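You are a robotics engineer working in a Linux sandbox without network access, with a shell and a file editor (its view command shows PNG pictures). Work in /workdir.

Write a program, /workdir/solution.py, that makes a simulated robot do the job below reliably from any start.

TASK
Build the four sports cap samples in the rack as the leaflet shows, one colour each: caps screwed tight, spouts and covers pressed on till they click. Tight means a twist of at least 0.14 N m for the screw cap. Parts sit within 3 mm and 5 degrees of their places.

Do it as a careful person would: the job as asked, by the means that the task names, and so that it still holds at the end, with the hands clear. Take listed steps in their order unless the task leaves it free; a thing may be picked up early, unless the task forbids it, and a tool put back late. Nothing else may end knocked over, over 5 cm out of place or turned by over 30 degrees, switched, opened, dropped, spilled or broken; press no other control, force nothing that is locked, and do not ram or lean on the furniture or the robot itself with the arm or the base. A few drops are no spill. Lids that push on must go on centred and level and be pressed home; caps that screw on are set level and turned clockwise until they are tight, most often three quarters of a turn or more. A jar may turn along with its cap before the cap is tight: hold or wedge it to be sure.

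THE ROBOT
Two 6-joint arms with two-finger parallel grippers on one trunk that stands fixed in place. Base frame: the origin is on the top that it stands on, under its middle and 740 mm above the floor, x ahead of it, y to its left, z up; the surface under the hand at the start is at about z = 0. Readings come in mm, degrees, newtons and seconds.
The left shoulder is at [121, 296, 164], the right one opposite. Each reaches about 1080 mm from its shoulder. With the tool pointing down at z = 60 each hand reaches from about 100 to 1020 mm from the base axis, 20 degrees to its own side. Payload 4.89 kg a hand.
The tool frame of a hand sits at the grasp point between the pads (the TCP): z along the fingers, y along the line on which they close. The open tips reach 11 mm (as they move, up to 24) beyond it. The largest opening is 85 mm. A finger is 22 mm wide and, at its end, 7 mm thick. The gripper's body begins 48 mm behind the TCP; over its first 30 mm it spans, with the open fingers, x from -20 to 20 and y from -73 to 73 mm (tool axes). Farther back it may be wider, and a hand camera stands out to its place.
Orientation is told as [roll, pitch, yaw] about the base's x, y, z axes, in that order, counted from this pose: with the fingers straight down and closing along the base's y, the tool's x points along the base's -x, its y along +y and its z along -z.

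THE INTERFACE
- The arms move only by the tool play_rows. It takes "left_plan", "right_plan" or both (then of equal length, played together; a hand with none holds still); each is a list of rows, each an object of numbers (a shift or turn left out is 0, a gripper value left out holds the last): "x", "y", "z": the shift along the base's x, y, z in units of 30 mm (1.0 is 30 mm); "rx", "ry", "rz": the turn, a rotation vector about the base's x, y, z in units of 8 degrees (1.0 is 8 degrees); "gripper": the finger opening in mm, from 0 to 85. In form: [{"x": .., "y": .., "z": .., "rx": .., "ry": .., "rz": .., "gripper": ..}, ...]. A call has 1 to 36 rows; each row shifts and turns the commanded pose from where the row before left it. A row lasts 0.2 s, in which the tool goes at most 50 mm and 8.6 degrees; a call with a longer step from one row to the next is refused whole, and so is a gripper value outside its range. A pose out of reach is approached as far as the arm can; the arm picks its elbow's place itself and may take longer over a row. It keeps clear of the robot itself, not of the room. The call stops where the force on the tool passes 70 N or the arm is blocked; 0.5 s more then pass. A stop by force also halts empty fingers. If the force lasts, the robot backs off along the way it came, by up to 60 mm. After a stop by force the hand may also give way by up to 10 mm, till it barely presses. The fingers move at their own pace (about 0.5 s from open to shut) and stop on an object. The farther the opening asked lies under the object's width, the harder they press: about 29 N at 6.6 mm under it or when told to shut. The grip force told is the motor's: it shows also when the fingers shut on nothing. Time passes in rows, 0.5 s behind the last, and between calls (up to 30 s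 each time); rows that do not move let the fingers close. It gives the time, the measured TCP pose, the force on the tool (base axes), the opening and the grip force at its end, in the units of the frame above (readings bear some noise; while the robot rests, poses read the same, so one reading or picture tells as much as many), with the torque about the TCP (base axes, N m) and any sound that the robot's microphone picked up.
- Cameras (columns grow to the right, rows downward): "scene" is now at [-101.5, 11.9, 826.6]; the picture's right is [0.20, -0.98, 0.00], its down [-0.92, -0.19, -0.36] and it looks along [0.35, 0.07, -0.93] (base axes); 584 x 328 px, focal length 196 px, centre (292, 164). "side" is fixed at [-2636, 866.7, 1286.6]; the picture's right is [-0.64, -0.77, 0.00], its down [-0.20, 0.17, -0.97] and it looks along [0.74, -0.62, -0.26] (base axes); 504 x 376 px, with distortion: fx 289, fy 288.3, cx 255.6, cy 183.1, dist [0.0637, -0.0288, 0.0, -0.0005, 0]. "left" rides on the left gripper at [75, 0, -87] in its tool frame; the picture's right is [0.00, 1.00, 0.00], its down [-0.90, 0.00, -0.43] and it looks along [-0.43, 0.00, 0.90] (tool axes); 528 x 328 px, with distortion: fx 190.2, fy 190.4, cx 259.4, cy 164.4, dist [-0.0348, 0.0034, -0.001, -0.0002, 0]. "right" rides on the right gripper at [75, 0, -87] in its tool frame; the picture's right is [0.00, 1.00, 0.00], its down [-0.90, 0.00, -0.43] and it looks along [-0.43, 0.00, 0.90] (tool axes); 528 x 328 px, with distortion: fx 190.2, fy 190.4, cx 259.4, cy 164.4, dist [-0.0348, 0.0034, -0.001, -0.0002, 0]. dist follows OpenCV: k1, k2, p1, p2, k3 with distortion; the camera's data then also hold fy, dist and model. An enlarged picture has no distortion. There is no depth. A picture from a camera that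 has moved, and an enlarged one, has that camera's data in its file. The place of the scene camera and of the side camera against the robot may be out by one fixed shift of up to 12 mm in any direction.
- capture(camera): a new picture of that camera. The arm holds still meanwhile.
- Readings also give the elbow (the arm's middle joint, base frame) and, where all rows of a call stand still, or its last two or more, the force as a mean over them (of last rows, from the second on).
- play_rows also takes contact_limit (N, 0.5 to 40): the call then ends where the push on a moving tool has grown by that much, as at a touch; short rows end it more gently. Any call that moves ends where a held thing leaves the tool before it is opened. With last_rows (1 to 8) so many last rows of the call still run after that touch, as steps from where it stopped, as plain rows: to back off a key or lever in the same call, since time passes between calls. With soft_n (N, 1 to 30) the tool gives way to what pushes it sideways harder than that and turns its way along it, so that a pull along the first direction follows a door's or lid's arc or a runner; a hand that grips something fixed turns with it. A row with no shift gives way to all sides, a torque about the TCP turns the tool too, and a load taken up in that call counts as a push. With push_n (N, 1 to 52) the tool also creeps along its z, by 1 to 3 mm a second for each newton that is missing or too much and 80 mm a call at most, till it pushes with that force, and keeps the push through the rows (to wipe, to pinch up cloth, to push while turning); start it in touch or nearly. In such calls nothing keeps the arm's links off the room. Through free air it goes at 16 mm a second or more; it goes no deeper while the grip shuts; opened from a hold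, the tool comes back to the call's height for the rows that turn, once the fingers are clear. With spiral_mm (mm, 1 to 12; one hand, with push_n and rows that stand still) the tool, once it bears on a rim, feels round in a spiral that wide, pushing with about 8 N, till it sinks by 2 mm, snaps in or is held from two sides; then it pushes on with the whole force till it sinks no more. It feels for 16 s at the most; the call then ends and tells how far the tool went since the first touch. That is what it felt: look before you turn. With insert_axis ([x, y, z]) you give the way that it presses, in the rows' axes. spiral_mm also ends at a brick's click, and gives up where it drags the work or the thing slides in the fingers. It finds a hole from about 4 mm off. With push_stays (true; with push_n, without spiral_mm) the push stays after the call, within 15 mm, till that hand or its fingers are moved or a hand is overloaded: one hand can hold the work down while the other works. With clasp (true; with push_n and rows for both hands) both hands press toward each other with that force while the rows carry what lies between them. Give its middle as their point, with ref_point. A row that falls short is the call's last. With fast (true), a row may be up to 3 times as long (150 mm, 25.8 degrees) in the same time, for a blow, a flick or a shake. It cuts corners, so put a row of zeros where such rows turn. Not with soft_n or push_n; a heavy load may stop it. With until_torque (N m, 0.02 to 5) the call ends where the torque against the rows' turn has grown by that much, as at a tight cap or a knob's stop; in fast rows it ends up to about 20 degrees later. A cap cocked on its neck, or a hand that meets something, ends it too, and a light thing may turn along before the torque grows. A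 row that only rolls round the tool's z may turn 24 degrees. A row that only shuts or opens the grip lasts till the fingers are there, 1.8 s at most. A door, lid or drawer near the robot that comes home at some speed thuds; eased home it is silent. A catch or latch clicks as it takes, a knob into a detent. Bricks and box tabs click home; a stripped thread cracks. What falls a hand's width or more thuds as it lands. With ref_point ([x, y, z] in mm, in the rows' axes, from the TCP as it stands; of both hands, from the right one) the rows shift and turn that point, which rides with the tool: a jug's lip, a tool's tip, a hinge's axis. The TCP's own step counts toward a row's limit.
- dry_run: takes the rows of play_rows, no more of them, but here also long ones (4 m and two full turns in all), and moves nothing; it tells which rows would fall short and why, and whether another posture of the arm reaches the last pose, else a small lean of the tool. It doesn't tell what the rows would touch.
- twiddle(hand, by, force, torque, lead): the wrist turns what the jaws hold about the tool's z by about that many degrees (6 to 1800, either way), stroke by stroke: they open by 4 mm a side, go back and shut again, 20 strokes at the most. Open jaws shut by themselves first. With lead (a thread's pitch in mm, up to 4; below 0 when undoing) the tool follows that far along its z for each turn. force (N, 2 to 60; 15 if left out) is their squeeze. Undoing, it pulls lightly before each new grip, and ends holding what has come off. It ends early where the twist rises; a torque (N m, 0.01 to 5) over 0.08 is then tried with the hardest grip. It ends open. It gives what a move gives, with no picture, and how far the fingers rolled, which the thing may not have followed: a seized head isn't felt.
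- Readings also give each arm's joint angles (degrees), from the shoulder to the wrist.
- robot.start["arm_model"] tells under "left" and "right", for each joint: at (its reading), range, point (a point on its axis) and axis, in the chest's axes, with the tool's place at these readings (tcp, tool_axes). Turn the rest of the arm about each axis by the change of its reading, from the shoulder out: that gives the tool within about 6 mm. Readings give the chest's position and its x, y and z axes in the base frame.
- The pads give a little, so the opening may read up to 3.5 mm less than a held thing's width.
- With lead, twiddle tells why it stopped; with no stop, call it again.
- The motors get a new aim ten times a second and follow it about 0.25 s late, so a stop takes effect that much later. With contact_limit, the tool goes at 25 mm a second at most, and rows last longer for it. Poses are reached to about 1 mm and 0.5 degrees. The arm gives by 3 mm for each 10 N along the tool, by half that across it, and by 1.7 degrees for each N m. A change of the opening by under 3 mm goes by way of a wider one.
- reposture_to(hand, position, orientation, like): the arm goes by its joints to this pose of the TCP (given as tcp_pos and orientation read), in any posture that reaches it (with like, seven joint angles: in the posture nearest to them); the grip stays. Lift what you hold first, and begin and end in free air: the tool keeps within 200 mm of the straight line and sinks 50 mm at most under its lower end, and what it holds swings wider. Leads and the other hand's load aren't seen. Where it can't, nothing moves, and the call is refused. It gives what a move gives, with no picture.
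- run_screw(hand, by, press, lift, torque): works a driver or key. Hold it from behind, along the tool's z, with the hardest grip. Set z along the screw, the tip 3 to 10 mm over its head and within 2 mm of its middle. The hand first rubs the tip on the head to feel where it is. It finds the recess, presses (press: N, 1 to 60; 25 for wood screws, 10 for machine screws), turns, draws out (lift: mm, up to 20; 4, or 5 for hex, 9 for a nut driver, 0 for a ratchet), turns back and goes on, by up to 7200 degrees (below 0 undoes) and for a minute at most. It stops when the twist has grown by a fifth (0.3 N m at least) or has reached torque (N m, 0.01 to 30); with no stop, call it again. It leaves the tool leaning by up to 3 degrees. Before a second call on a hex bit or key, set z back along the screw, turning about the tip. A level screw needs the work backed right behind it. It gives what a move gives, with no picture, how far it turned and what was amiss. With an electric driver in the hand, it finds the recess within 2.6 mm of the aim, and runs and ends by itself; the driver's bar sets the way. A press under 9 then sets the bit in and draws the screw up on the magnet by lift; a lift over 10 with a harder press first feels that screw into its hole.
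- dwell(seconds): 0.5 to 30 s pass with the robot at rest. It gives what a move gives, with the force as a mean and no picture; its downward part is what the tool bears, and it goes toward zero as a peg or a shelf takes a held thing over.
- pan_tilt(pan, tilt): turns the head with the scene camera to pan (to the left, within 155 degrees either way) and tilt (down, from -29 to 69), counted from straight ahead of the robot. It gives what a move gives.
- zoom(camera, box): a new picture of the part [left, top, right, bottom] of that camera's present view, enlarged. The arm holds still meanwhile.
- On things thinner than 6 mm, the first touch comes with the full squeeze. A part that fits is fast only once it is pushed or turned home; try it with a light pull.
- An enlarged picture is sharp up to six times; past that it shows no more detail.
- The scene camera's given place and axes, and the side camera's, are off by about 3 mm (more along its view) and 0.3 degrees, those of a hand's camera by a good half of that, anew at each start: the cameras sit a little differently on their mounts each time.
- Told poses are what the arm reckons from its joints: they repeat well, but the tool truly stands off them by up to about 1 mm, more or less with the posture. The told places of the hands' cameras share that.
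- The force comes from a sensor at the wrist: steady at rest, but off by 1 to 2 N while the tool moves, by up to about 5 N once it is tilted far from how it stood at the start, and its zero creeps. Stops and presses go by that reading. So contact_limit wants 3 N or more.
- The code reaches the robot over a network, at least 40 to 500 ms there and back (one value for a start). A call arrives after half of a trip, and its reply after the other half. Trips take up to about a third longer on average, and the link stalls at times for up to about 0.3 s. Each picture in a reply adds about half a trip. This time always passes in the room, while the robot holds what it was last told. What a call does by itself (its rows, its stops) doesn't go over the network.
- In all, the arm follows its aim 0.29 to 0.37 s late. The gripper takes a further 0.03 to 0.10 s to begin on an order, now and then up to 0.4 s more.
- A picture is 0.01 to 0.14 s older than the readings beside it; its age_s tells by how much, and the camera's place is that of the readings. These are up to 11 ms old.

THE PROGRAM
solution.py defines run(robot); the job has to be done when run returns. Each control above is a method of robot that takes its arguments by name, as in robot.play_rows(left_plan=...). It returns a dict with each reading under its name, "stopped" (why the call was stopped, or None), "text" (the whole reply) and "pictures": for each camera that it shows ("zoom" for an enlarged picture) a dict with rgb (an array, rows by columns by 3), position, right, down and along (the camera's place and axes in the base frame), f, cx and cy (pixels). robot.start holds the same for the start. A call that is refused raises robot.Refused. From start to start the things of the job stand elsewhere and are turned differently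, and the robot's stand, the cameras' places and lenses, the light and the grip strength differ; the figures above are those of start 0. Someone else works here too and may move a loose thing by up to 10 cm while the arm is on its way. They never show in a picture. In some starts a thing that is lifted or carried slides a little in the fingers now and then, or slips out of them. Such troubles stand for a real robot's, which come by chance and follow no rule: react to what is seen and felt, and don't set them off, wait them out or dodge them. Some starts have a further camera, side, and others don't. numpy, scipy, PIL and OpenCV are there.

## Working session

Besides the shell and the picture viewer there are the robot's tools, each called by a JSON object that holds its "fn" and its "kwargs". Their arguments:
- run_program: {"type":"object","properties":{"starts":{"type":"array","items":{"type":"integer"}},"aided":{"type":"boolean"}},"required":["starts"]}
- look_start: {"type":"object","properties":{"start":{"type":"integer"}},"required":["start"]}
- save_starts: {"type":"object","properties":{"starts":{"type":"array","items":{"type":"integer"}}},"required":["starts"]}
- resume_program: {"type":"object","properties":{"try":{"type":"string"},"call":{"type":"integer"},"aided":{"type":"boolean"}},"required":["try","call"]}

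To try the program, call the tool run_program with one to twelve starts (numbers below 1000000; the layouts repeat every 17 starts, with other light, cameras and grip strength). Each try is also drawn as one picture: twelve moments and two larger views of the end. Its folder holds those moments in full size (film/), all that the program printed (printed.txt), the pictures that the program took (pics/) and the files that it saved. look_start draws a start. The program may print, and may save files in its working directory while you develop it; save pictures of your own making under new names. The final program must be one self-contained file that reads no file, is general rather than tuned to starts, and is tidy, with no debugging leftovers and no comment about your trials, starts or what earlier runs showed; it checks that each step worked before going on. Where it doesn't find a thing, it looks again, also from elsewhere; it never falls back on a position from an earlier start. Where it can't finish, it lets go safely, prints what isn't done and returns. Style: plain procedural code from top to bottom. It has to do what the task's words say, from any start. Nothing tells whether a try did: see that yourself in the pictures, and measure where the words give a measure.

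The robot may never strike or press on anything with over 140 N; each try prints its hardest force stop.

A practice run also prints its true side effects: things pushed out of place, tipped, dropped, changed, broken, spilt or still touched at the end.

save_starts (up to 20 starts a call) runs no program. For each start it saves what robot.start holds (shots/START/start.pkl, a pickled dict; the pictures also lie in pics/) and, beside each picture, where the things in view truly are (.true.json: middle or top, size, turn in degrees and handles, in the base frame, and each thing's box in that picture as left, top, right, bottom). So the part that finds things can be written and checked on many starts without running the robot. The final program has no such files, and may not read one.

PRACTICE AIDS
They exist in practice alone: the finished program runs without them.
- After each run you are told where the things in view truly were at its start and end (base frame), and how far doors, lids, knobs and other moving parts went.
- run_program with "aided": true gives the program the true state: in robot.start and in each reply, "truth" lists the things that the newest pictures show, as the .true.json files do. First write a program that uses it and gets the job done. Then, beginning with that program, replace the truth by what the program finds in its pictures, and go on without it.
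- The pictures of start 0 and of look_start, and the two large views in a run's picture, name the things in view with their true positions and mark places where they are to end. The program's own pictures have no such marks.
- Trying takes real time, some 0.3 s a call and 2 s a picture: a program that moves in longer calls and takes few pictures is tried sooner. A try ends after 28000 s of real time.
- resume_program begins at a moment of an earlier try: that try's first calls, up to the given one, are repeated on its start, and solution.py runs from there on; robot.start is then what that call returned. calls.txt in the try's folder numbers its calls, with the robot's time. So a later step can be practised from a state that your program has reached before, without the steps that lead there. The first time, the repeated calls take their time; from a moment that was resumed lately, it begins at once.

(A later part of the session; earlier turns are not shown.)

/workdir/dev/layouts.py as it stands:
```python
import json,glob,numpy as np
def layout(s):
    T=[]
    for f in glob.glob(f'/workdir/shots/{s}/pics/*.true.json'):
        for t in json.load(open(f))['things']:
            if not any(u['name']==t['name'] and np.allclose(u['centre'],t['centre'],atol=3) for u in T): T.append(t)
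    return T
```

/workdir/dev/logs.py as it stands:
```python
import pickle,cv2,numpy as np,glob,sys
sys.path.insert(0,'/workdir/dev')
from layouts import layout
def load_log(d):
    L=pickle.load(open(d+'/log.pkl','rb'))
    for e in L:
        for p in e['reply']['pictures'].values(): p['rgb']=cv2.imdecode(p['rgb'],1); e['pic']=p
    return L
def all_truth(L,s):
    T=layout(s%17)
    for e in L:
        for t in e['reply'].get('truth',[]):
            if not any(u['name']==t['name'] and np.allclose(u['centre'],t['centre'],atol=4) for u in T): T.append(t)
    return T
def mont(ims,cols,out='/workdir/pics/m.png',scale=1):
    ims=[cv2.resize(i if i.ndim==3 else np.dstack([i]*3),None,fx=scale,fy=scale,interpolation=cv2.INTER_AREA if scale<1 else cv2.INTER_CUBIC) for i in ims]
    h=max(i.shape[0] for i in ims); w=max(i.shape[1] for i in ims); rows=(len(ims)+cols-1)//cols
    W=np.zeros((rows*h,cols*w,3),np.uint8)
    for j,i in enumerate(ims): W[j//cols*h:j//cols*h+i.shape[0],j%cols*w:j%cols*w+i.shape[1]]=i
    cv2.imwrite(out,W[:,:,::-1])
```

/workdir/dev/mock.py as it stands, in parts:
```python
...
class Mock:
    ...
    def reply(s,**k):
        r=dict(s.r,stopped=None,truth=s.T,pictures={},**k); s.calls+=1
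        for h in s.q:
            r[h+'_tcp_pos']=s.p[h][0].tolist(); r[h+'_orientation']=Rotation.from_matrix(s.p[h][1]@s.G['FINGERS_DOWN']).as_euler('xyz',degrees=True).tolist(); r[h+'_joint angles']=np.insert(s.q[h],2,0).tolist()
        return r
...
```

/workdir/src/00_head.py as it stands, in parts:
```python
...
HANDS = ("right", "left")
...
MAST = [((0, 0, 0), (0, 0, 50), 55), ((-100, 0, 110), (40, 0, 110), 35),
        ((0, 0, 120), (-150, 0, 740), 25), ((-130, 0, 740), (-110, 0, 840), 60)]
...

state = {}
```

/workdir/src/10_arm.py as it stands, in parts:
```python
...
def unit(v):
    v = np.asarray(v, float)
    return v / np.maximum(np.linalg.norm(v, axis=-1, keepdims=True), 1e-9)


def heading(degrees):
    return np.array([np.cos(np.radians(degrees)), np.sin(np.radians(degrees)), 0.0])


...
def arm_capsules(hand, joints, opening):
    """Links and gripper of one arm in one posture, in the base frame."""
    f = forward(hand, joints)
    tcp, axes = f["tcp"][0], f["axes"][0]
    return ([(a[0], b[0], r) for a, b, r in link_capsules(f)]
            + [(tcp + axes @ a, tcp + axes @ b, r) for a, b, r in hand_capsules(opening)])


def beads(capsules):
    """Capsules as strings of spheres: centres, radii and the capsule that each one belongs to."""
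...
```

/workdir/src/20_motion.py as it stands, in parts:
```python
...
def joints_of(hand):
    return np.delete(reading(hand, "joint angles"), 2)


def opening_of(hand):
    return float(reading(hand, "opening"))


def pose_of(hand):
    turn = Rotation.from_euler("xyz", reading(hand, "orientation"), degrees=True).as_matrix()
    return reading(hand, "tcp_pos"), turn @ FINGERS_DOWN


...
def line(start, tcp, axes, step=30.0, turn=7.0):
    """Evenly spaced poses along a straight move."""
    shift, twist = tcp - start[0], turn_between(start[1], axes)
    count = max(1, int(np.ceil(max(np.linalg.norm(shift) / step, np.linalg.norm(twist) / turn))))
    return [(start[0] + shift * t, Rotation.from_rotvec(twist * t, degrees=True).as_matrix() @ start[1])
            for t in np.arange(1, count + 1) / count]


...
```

View /workdir/pics/m.png

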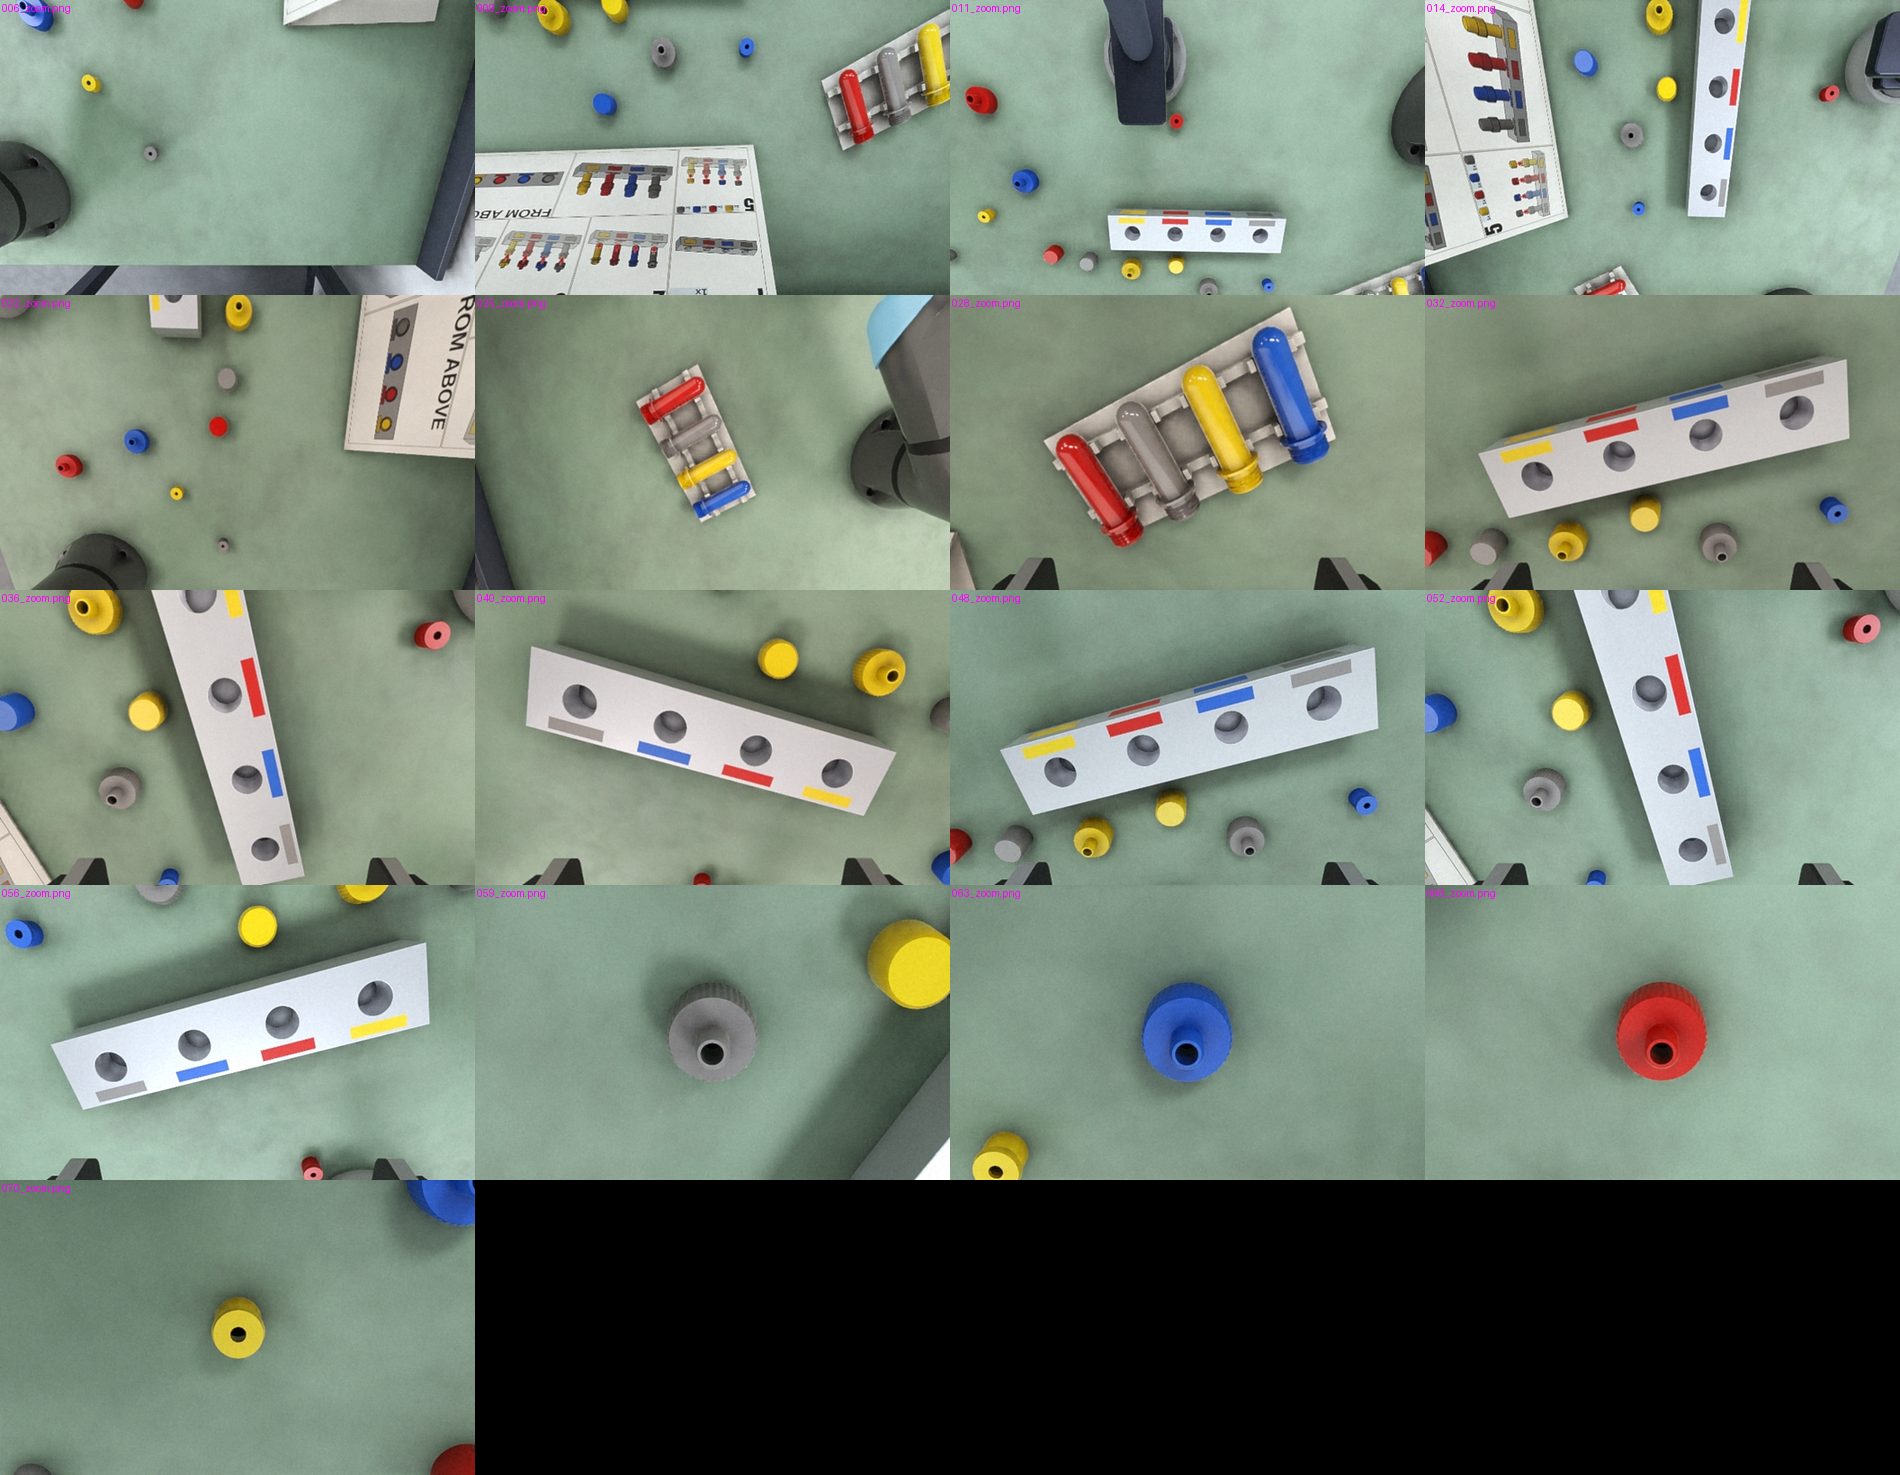

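```bash
cd /workdir && cat > /tmp/t.py <<'EOF'
import sys; sys.path.insert(0,'/workdir/dev')
from logs import *
def proj(pic,P):
    r=(np.asarray(P,float)-pic['position']); return np.array([pic['cx'],pic['cy']])-.5+pic['f']*np.array([r@pic['right'],r@pic['down']])/(r@pic['along'])
S=[]
for d in sorted(glob.glob('/workdir/runs/026_*')):
    L=load_log(d); s=int(d.split('start')[1])
    for h in('right','left'):
        med=[]
        for e in L:
            if e['hand']!=h: continue
            l=np.log(cv2.GaussianBlur(e['pic']['rgb'].astype('f'),(0,0),1.2)+12); c=l[...,[0,2]]-l[...,[1]]
            m=np.median(c.reshape(-1,2),0); m=np.median(c[np.linalg.norm(c-m,axis=2)<.06],0); med.append(m)
            near=np.linalg.norm(c-m,axis=2)<.1
            for t in e['reply']['truth']:
                if t['name'] in('screw cap','spout','dust cover','preform','sample rack'):
                    u,v=proj(e['pic'],t['centre'] if t['name']!='sample rack' else [*t['centre'][:2],42]).round().astype(int)
                    if 4<u<523 and 4<v<323: S.append((t['name'],*(np.median(c[v-4:v+5,u-4:u+5].reshape(-1,2),0)-m)))
        med=np.array(med); print(s,h,med.mean(0).round(3),med.std(0).round(3),'noise',c[near].std(0).round(3),'lum',np.exp(np.median(l[near][:,1])).round())
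im=np.full((800,800,3),255,np.uint8)
for k in np.arange(-2,2.1,.5): cv2.line(im,(int(400+k*200),0),(int(400+k*200),800),(220,220,220)); cv2.line(im,(0,int(400+k*200)),(800,int(400+k*200)),(220,220,220))
col={'screw cap':(255,0,0),'spout':(0,160,0),'dust cover':(0,0,255),'preform':(200,0,200),'sample rack':(0,0,0)}
for n,u,v in S: cv2.circle(im,(int(400+u*200),int(400-v*200)),2,col[n],-1)
mont([im],1)
G=np.array([s[1:] for s in S if np.hypot(s[1]-.17,s[2]-.14)<.15]); print(G.mean(0),G.std(0),G.min(0),G.max(0))
EOF
python3 /tmp/t.py
```

```text
0 right [-0.155 -0.125] [0.004 0.003] noise [0.013 0.009] lum 138.0
0 left [-0.147 -0.144] [0.001 0.002] noise [0.018 0.018] lum 134.0
14 right [-0.154 -0.105] [0.003 0.005] noise [0.014 0.014] lum 155.0
14 left [-0.09  -0.154] [0.004 0.003] noise [0.016 0.023] lum 164.0
16 right [-0.12  -0.208] [0.004 0.003] noise [0.014 0.01 ] lum 133.0
16 left [-0.085 -0.22 ] [0.004 0.002] noise [0.016 0.016] lum 121.0
2 right [-0.174 -0.093] [0.005 0.005] noise [0.011 0.015] lum 152.0
2 left [-0.176 -0.118] [0.002 0.002] noise [0.015 0.014] lum 161.0
3 right [-0.215 -0.07 ] [0.004 0.002] noise [0.013 0.008] lum 147.0
3 left [-0.274 -0.056] [0.002 0.002] noise [0.014 0.014] lum 125.0
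5 right [-0.168 -0.152] [0.004 0.003] noise [0.014 0.012] lum 137.0
5 left [-0.168 -0.157] [0.002 0.002] noise [0.016 0.013] lum 117.0
6 right [-0.138 -0.114] [0.004 0.003] noise [0.01  0.006] lum 142.0
6 left [-0.194 -0.071] [0.004 0.003] noise [0.013 0.011] lum 118.0
7 right [-0.04  -0.223] [0.004 0.004] noise [0.017 0.008] lum 126.0
7 left [-0.136 -0.149] [0.001 0.001] noise [0.017 0.014] lum 97.0
[0.15589435 0.12912099] [0.02092775 0.02224575] [0.07517195 0.0725832 ] [0.20751977 0.18174458]
```

View /workdir/pics/m.png

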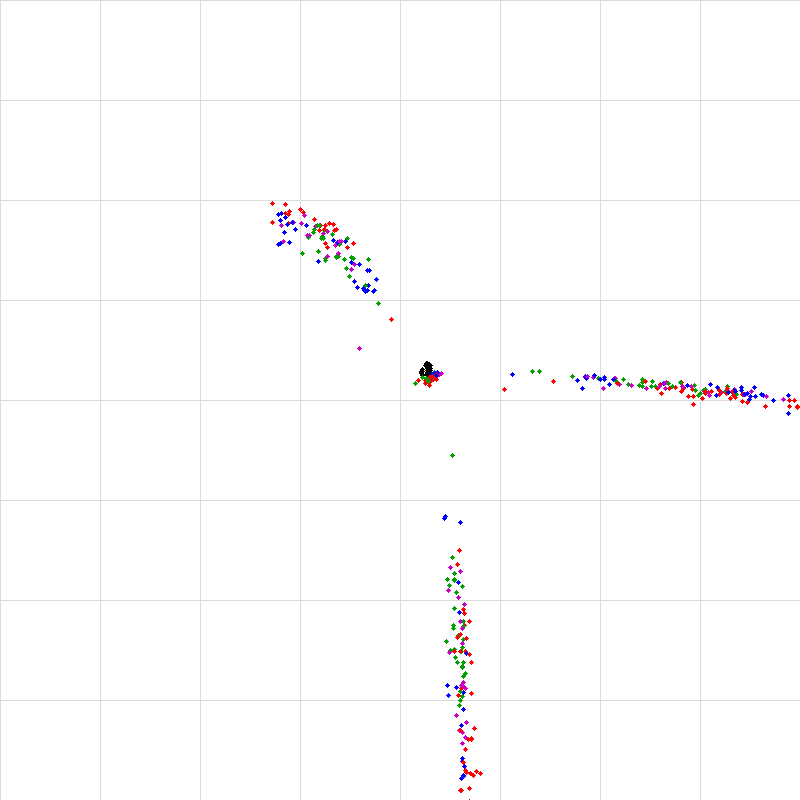

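```bash
cd /workdir
python3 - <<'EOF'
s=open('/workdir/src/00_head.py').read()
s=s.replace('''state = {}
''','''# The parts as (height, radius) outlines of solids of revolution, and the circles that show as edges on them.
KINDS = ("preform", "cap", "spout", "cover")
PROFILE = {"preform": [(0, 0), (0.9, 4.4), (3.4, 8.1), (7.1, 10.6), (11.5, 11.5), (74, 11.5), (74, 16.5),
                       (76, 16.5), (76, 12.5), (79, 12.5), (79, 13.7), (93, 13.7)],
           "cap": [(0, 16.75), (19, 16.75), (19, 6), (34, 6)],
           "spout": [(0, 9), (10, 9), (10, 8), (12, 8), (12, 9.5), (18, 9.5)],
           "cover": [(0, 14), (21.5, 13), (24, 11.5)]}
RIMS = {"preform": [(74, 16.5), (76, 16.5), (93, 13.7), (93, 10.9)],
        "cap": [(0, 16.75), (19, 16.75), (34, 6), (34, 4)],
        "spout": [(0, 9), (18, 9.5), (18, 3)],
        "cover": [(0, 14), (24, 11.5)]}
RACK_SIZE = np.array([270.0, 56.0, 42.0])
HOLES = (-99.0, -33.0, 33.0, 99.0)
HOLE_RADIUS = 12.0
TAG_SIZE = np.array([40.0, 9.0])
TAG_SIDE = -21.0

# Colours as log red and log blue over green, counted from the bench's own colour.
SHADES = {"bench": (0, 0), "grey": (0.16, 0.13), "blue": (-0.08, 0.5), "red": (0.6, 0.13), "yellow": (0.22, -0.4)}
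COLOURS = tuple(SHADES)[1:]

state = {}
''')
open('/workdir/src/00_head.py','w').write(s)
EOF
cat > src/30_picture.py <<'EOF'
# ---------------------------------------------------------------- pictures and edge fitting

def camera_at(tcp, axes, mount):
    """Place and axes (right, down, along) of a hand camera; mount holds its place and turn in tool axes."""
    return tcp + axes @ mount[:3], axes @ Rotation.from_rotvec(mount[3:], degrees=True).as_matrix()


def prepare(hand, reply):
    """A picture with its camera, a colour label for each pixel and the image gradients."""
    rgb = np.asarray(reply["rgb"], np.float32)
    picture = {"hand": hand, "tool": pose_of(hand), "f": reply["f"], "size": np.array(rgb.shape[1::-1]),
               "centre": np.array([reply["cx"], reply["cy"]]) - 0.5}
    picture["eye"], picture["axes"] = camera_at(*picture["tool"], state["mount"][hand])
    robot = MAST + [part for h in HANDS for part in arm_capsules(h, joints_of(h), opening_of(h))]
    centres, radii, _ = beads(robot)
    apart = np.linalg.norm(centres - picture["eye"], axis=1) > radii + 22
    picture["robot"] = centres[apart], radii[apart]

    smooth = cv2.GaussianBlur(rgb, (0, 0), 0.9)
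    logs = np.log(smooth + 12)
    chroma = logs[..., [0, 2]] - logs[..., [1]]
    greenish = (np.abs(chroma.sum(2) + 0.33) < 0.18) & (np.abs(chroma[..., 0] - chroma[..., 1]) < 0.45)
    chroma -= np.median(chroma[greenish], axis=0) if greenish.mean() > 0.02 else (-0.15, -0.14)
    shades = np.array(list(SHADES.values()), np.float32)
    picture["label"] = ((chroma[:, :, None] - shades) ** 2).sum(3).argmin(2)
    picture["light"] = smooth.mean(2)

    scale = cv2.blur(picture["light"], (9, 9))[..., None] + 40
    gx, gy = (cv2.Sobel(smooth, cv2.CV_32F, *way) / 8 / scale for way in ((1, 0), (0, 1)))
    picture["slopes"] = np.dstack([(gx * gx).sum(2), 2 * (gx * gy).sum(2), (gy * gy).sum(2)])
    return picture


def project(picture, points):
    seen = (np.asarray(points, float) - picture["eye"]) @ picture["axes"]
    return picture["centre"] + picture["f"] * seen[..., :2] / np.maximum(seen[..., 2:], 1.0)


def at_height(picture, pixels, z):
    flat = (np.asarray(pixels, float) - picture["centre"]) / picture["f"]
    rays = flat @ picture["axes"][:, :2].T + picture["axes"][:, 2]
    return picture["eye"] + rays * (z - picture["eye"][2]) / rays[..., 2:]


def in_frame(picture, pixels, border=2):
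    return ((pixels > border) & (pixels < picture["size"] - 1 - border)).all(-1)


def sample(image, pixels):
    """The image's values at the pixels nearest to these places."""
    index = np.clip(np.rint(pixels), 0, np.array(image.shape[1::-1]) - 1).astype(int)
    return image[index[..., 1], index[..., 0]]


def hidden(eye, points, spheres):
    """Which points lie behind one of the spheres (centres, radii), seen from the eye."""
    rays = (points - eye).astype(np.float32)
    reach = np.linalg.norm(rays, axis=1, keepdims=True)
    centres = (spheres[0] - eye).astype(np.float32)
    along = (rays / reach) @ centres.T
    nearest = np.clip(along, 0, reach)
    return ((centres ** 2).sum(1) - nearest * (2 * along - nearest) < spheres[1] ** 2).any(1)


def frame_of(axis, toward):
    first = np.cross(np.cross(axis, toward), axis)
    first = unit(first if np.linalg.norm(first) > 1e-6 else np.cross(axis, [0.6, 0.8, 0.1]))
    return first, np.cross(axis, first)


def circle(centre, first, second, radius, count):
    """Points on a circle and its direction at each of them."""
    angles = np.linspace(0, 2 * np.pi, count, endpoint=False)[:, None]
    return (centre + radius * (np.cos(angles) * first + np.sin(angles) * second),
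            np.cos(angles) * second - np.sin(angles) * first)


def stroke(a, b, count):
    return a + (b - a) * (np.arange(count)[:, None] + 0.5) / count, np.tile(unit(b - a), (count, 1))


def is_inside(kind, foot, axis, points, shrink=0.0):
    heights, radii = np.array(PROFILE[kind], float).T
    height = (points - foot) @ axis
    radius = np.linalg.norm(points - foot - height[..., None] * axis, axis=-1)
    limit = np.interp(height, heights + 1e-3 * np.arange(len(heights)), radii, left=0, right=0)
    return (radius < limit - shrink) & (height < heights[-1] - shrink) & (height > shrink)


def part_edges(kind, foot, axis, eye):
    """A part's rims and side contours as points, directions and whether the part leaves them in sight."""
    first, second = frame_of(axis, eye - foot)
    pieces = [circle(foot + height * axis, first, second, radius, int(16 + 2.5 * radius))
              for height, radius in RIMS[kind]]
    real = [np.ones(len(points), bool) for points, _ in pieces]
    away, above = (eye - foot) @ first, (eye - foot) @ axis
    for (h0, r0), (h1, r1) in zip(PROFILE[kind], PROFILE[kind][1:]):
        for side in (-1, 1) if h1 > h0 else ():
            cosine = (r0 + (above - h0) * (r1 - r0) / (h1 - h0)) / max(away, 1e-3)
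            turn = side * np.arccos(np.clip(cosine, -1, 1))
            out = np.cos(turn) * first + np.sin(turn) * second
            count = int(np.ceil(np.hypot(h1 - h0, r1 - r0) / 1.7))
            pieces.append(stroke(foot + h0 * axis + r0 * out, foot + h1 * axis + r1 * out, count))
            real.append(np.full(count, abs(cosine) < 0.97))
    points, directions = (np.concatenate(column) for column in zip(*pieces))
    rays = points[:, None] + unit(eye - points)[:, None] * (1.2 * 1.4 ** np.arange(13))[:, None]
    return points, directions, np.concatenate(real) & ~is_inside(kind, foot, axis, rays, 0.1).any(1)


def on_rack(rack, x, y=0.0, z=0.0):
    """A point given in the rack's own axes; rack is (x, y, yaw)."""
    return np.array([rack[0], rack[1], z]) + x * heading(rack[2]) + y * heading(rack[2] + 90)


def rack_edges(rack):
    """The outline of the rack's top, its holes and its tags."""
    pieces, top = [], RACK_SIZE[2]
    for x, y, size in [(0, 0, RACK_SIZE[:2])] + [(x, TAG_SIDE, TAG_SIZE) for x in HOLES]:
        corners = [on_rack(rack, x + size[0] * a / 2, y + size[1] * b / 2, top)
                   for a, b in ((-1, -1), (1, -1), (1, 1), (-1, 1), (-1, -1))]
        pieces += [stroke(a, b, int(3 + size[i % 2] / 5)) for i, (a, b) in enumerate(zip(corners, corners[1:]))]
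    pieces += [circle(on_rack(rack, x, 0, top), heading(rack[2]), heading(rack[2] + 90), HOLE_RADIUS, 28)
               for x in HOLES]
    points, directions = (np.concatenate(column) for column in zip(*pieces))
    return points, directions, np.ones(len(points), bool)


def edge_strength(picture, pixels, normals):
    """How strongly the picture changes across edges with these normals."""
    weights = np.stack([normals[:, 0] ** 2, normals[:, 0] * normals[:, 1], normals[:, 1] ** 2], 1)
    grid = pixels.astype(np.float32)
    slopes = cv2.remap(picture["slopes"], grid[..., 0], grid[..., 1], cv2.INTER_LINEAR)
    return np.sqrt(np.maximum((slopes * weights).sum(2), 0))


def linearise(model, values, spread):
    """For each picture: the model's visible edge pixels, their normals and how they move with each value."""
    views = model(values)
    moved = [model(values + 0.01 * step) for step in np.diag(spread)]
    for i, (picture, points, directions, visible) in enumerate(views):
        pixels = project(picture, points)
        visible = visible & in_frame(picture, pixels, 4) & ~hidden(picture["eye"], points, picture["robot"])
        if visible.any():
            along = unit(project(picture, points + 0.1 * directions) - pixels)
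            shifts = np.stack([project(*view[i][:2]) - pixels for view in moved], 1) / 0.01
            yield picture, pixels[visible], along[visible] @ [[0, 1], [-1, 0]], shifts[visible]


def fit_edges(model, guess, spread, search=0):
    """Fit values so that the model's edges lie on those in the pictures.

    model(values) gives (picture, points, directions, visible) for each picture. The first `search` values
    are looked for all over their spread. Gives the values and the share of the edge points that were met.
    """
    guess, spread = np.array(guess, float), np.array(spread, float)
    values = guess.copy()
    if search:
        steps = np.linspace(-1, 1, {1: 61, 2: 45}.get(search, 17))
        trials = np.stack(np.meshgrid(*[steps] * search), -1).reshape(-1, search)
        votes = np.zeros(len(trials))
        for picture, pixels, normals, shifts in linearise(model, values, spread):
            strength = edge_strength(picture, pixels + np.einsum("tv,pvx->tpx", trials, shifts[:, :search]), normals)
            votes += (strength / (strength + 0.03)).sum(1)
        values[:search] += trials[np.argmax(votes)] * spread[:search]
    met = 0.0
    for window in (4.0, 3.0, 2.0, 1.5, 1.5):
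        offsets = np.linspace(-window - 1, window + 1, int(8 * window + 9))
        rows, errors, weights = [], [], []
        for picture, pixels, normals, shifts in linearise(model, values, spread):
            strength = edge_strength(picture, pixels + offsets[:, None, None] * normals, normals)
            strength = ndimage.gaussian_filter1d(strength, 1.6, axis=0, mode="nearest")
            peaks = (strength[1:-1] >= strength[:-2]) & (strength[1:-1] > strength[2:])
            best = 1 + np.argmax(peaks * strength[1:-1] * np.exp(-0.5 * (offsets[1:-1, None] / window) ** 2), 0)
            before, peak, after = (strength[best + k, np.arange(len(best))] for k in (-1, 0, 1))
            errors.append(offsets[best] + 0.125 * (after - before) / np.maximum(2 * peak - before - after, 1e-6))
            weights.append(peaks.any(0) * np.clip(peak / 0.012 - 0.5, 0, 1))
            rows.append(np.einsum("pvx,px->pv", shifts, normals))
        if sum(map(len, rows)) < 12:
            return guess, 0.0
        rows, errors, weights = np.concatenate(rows), np.concatenate(errors), np.concatenate(weights)
        step = np.zeros(len(values))
        for width in (1.5 * window, window, 0.7 * window):
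            trust = weights * np.maximum(1 - ((errors - rows @ step) / width) ** 2, 0) ** 2
            step = np.linalg.solve((rows.T * trust) @ rows + np.eye(len(values)),
                                   (rows.T * trust) @ errors + (guess - values) / spread)
        values += step * spread
        met = float(np.mean(weights * (np.abs(errors - rows @ step) < 0.9)))
    return values, met
EOF
cat > dev/vis.py <<'EOF'
import sys; sys.path.insert(0,'/workdir/dev')
from logs import *
import os
for f in sorted(os.listdir('/workdir/src')):
    if f.endswith('.py'): exec(compile(open('/workdir/src/'+f).read(),f,'exec'))
NOM=np.r_[75,0,-87,Rotation.from_matrix(np.array([[0,1,0],[-0.9028,0,-0.4301],[-0.4301,0,0.9028]]).T).as_rotvec(degrees=True)]
state['mount']={h:NOM.copy() for h in HANDS}
def P(e):
    state['readings']=e['readings']; p=prepare(e['hand'],e['pic']); p['rgb']=e['pic']['rgb']; p['truth']=e['reply'].get('truth'); return p
def overlay(pic,edges,scale=2,im=None,col=(255,0,255)):
    if im is None: im=cv2.resize(pic['rgb'],None,fx=scale,fy=scale,interpolation=cv2.INTER_CUBIC)
    pts,_,vis=edges; px=project(pic,pts); vis=vis&~hidden(pic['eye'],pts,pic['robot'])
    for x,y in (px[vis]+.5)*scale-.5: cv2.circle(im,(int(x*8),int(y*8)),7,col,-1,cv2.LINE_AA,3)
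    return im
def crop(im,pic,P3,r,scale):
    x,y=((project(pic,P3)+.5)*scale).astype(int); im=cv2.copyMakeBorder(im,r,r,r,r,0); return im[y:y+2*r,x:x+2*r]
EOF
cat > /tmp/t.py <<'EOF'
exec(open('/workdir/dev/vis.py').read())
import time
ims=[]
for d in sorted(glob.glob('/workdir/runs/026_*')):
    L=load_log(d); s=int(d.split('start')[1]); T=all_truth(L,s); K=[t for t in T if t['name']=='sample rack'][0]; r0=np.r_[K['centre'][:2],K['yaw']]
    for h in HANDS:
        pics=[P(e) for e in L if e['note']=='rack' and e['hand']==h]; t=time.time()
        single=[fit_edges(lambda v:[(p,*rack_edges(v))],r0+[3,-3,1],[8,8,3],3) for p in pics]
        def model(v):
            out=[]
            for p in pics:
                q=dict(p); q['eye'],q['axes']=camera_at(*p['tool'],v[3:]); out.append((q,*rack_edges(v[:3])))
            return out
        v,met=fit_edges(model,np.r_[np.mean([s_[0] for s_ in single],0),NOM],[5,5,2,2,2,2,.3,.3,.3])
        print(s,h,len(pics),[((a-r0).round(1).tolist(),round(b,2)) for a,b in single],'cal',(v[:3]-r0).round(2),(v[3:]-NOM).round(2),round(met,2),'%.1fs'%(time.time()-t))
        if s in(14,7): ims.append(overlay(*(lambda m:(m[0],m[1:]))(model(v)[0])))
mont(ims,2,scale=.9)
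EOF
python3 /tmp/t.py
```

```text
0 right 3 [([-3.1, -0.6, 0.4], 0.95), ([0.5, -2.7, 0.3], 1.0), ([2.5, 0.7, 0.3], 1.0)] cal [-0.3   0.09  0.27] [-0.83 -2.14  0.81 -0.21 -0.2   0.05] 0.97 0.7s
0 left 3 [([0.0, 0.6, 0.3], 0.92), ([-0.7, -0.4, 0.3], 0.98), ([-0.3, -0.8, 0.3], 0.96)] cal [-0.13 -0.15  0.32] [ 2.3  -0.11 -0.4  -0.23 -0.26 -0.02] 1.0 0.6s
14 right 3 [([0.6, -0.3, -0.5], 0.56), ([0.3, 0.5, -0.3], 0.68), ([-0.3, 0.3, -0.4], 0.7)] cal [ 0.   -0.38 -0.43] [ 0.03 -0.05  4.32 -0.17 -0.13 -0.01] 0.94 0.6s
14 left 3 [([1.6, -0.7, -0.3], 0.88), ([0.7, 0.5, -0.3], 0.91), ([0.1, -1.1, -0.4], 0.99)] cal [ 0.81 -0.63 -0.37] [ 0.5  -0.32 -0.91  0.08  0.09  0.02] 0.95 0.7s
16 right 3 [([-0.5, -1.1, 0.4], 0.88), ([-0.4, -0.1, 0.4], 0.96), ([-1.4, -0.2, 0.4], 1.0)] cal [-0.93 -0.67  0.34] [ 1.26 -1.25  0.1  -0.26 -0.06  0.06] 0.95 0.6s
16 left 3 [([0.4, 0.5, 0.6], 0.87), ([-0.7, 0.7, 0.5], 0.93), ([-1.2, -0.5, 0.6], 0.99)] cal [-0.32 -0.    0.56] [-0.12 -0.71 -0.56 -0.07 -0.04 -0.  ] 0.93 0.6s
2 right 3 [([1.3, 0.1, 0.1], 0.5), ([-2.5, 2.5, 0.1], 0.59), ([-3.1, 0.1, 0.1], 0.56)] cal [-0.47 -0.22  0.13] [ 0.85  0.52 -3.87 -0.3  -0.29 -0.06] 0.98 0.7s
2 left 3 [([-0.6, -0.1, 0.0], 0.94), ([-0.1, 0.6, 0.0], 1.0), ([-0.7, 0.9, -0.0], 1.0)] cal [-0.62  0.38 -0.08] [ 1.32 -1.    0.33 -0.33 -0.16  0.04] 0.98 0.6s
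3 right 3 [([0.4, -0.3, 0.3], 0.66), ([0.6, -0.3, 0.4], 0.79), ([0.5, 0.1, 0.3], 0.71)] cal [0.44 0.07 0.43] [ 2.11  0.83 -2.36 -0.1  -0.33 -0.1 ] 0.93 0.6s
3 left 3 [([0.8, 1.6, 0.3], 0.53), ([-1.5, 0.8, 0.3], 0.71), ([-0.4, -1.5, 0.3], 0.74)] cal [0.01 0.19 0.3 ] [ 1.33 -1.58 -2.53 -0.15 -0.2   0.02] 0.95 0.6s
5 right 3 [([0.7, -2.0, -0.4], 0.72), ([-0.2, 1.8, -0.3], 0.74), ([-2.3, 1.0, -0.3], 0.82)] cal [-0.78 -0.61 -0.3 ] [-2.24 -0.47  2.42  0.02 -0.17 -0.04] 0.95 0.6s
5 left 3 [([-1.5, -0.7, -0.5], 0.8), ([-1.0, -1.7, -0.6], 0.87), ([1.1, -1.0, -0.6], 0.89)] cal [-0.2  -0.49 -0.49] [ 1.75  1.09 -1.28  0.15 -0.15 -0.07] 0.95 0.6s
6 right 3 [([-0.1, 1.7, -0.1], 0.99), ([-2.3, 1.7, -0.1], 1.0), ([-2.2, 0.5, -0.1], 1.0)] cal [-1.16  1.1  -0.11] [ 0.91  1.27  0.15 -0.23 -0.32 -0.02] 1.0 0.7s
6 left 3 [([1.0, 1.9, 0.0], 0.9), ([-1.2, 1.6, -0.0], 0.94), ([-1.4, -1.5, -0.0], 1.0)] cal [ 0.25 -0.09  0.02] [-0.37  1.72 -0.57 -0.11 -0.08 -0.05] 0.96 0.6s
7 right 3 [([-1.3, 1.7, 0.5], 0.88), ([-0.6, -0.7, 0.5], 0.99), ([1.9, 1.1, 0.5], 0.9)] cal [0.42 0.96 0.44] [ 0.34 -1.97  1.06 -0.06  0.03  0.06] 0.96 0.6s
7 left 3 [([-0.3, 0.3, 0.5], 0.88), ([0.4, 0.7, 0.6], 0.99), ([0.3, 1.1, 0.6], 0.97)] cal [-0.04  0.69  0.55] [ 0.6  -0.3  -0.91 -0.14 -0.11  0.01] 1.0 0.6s
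```

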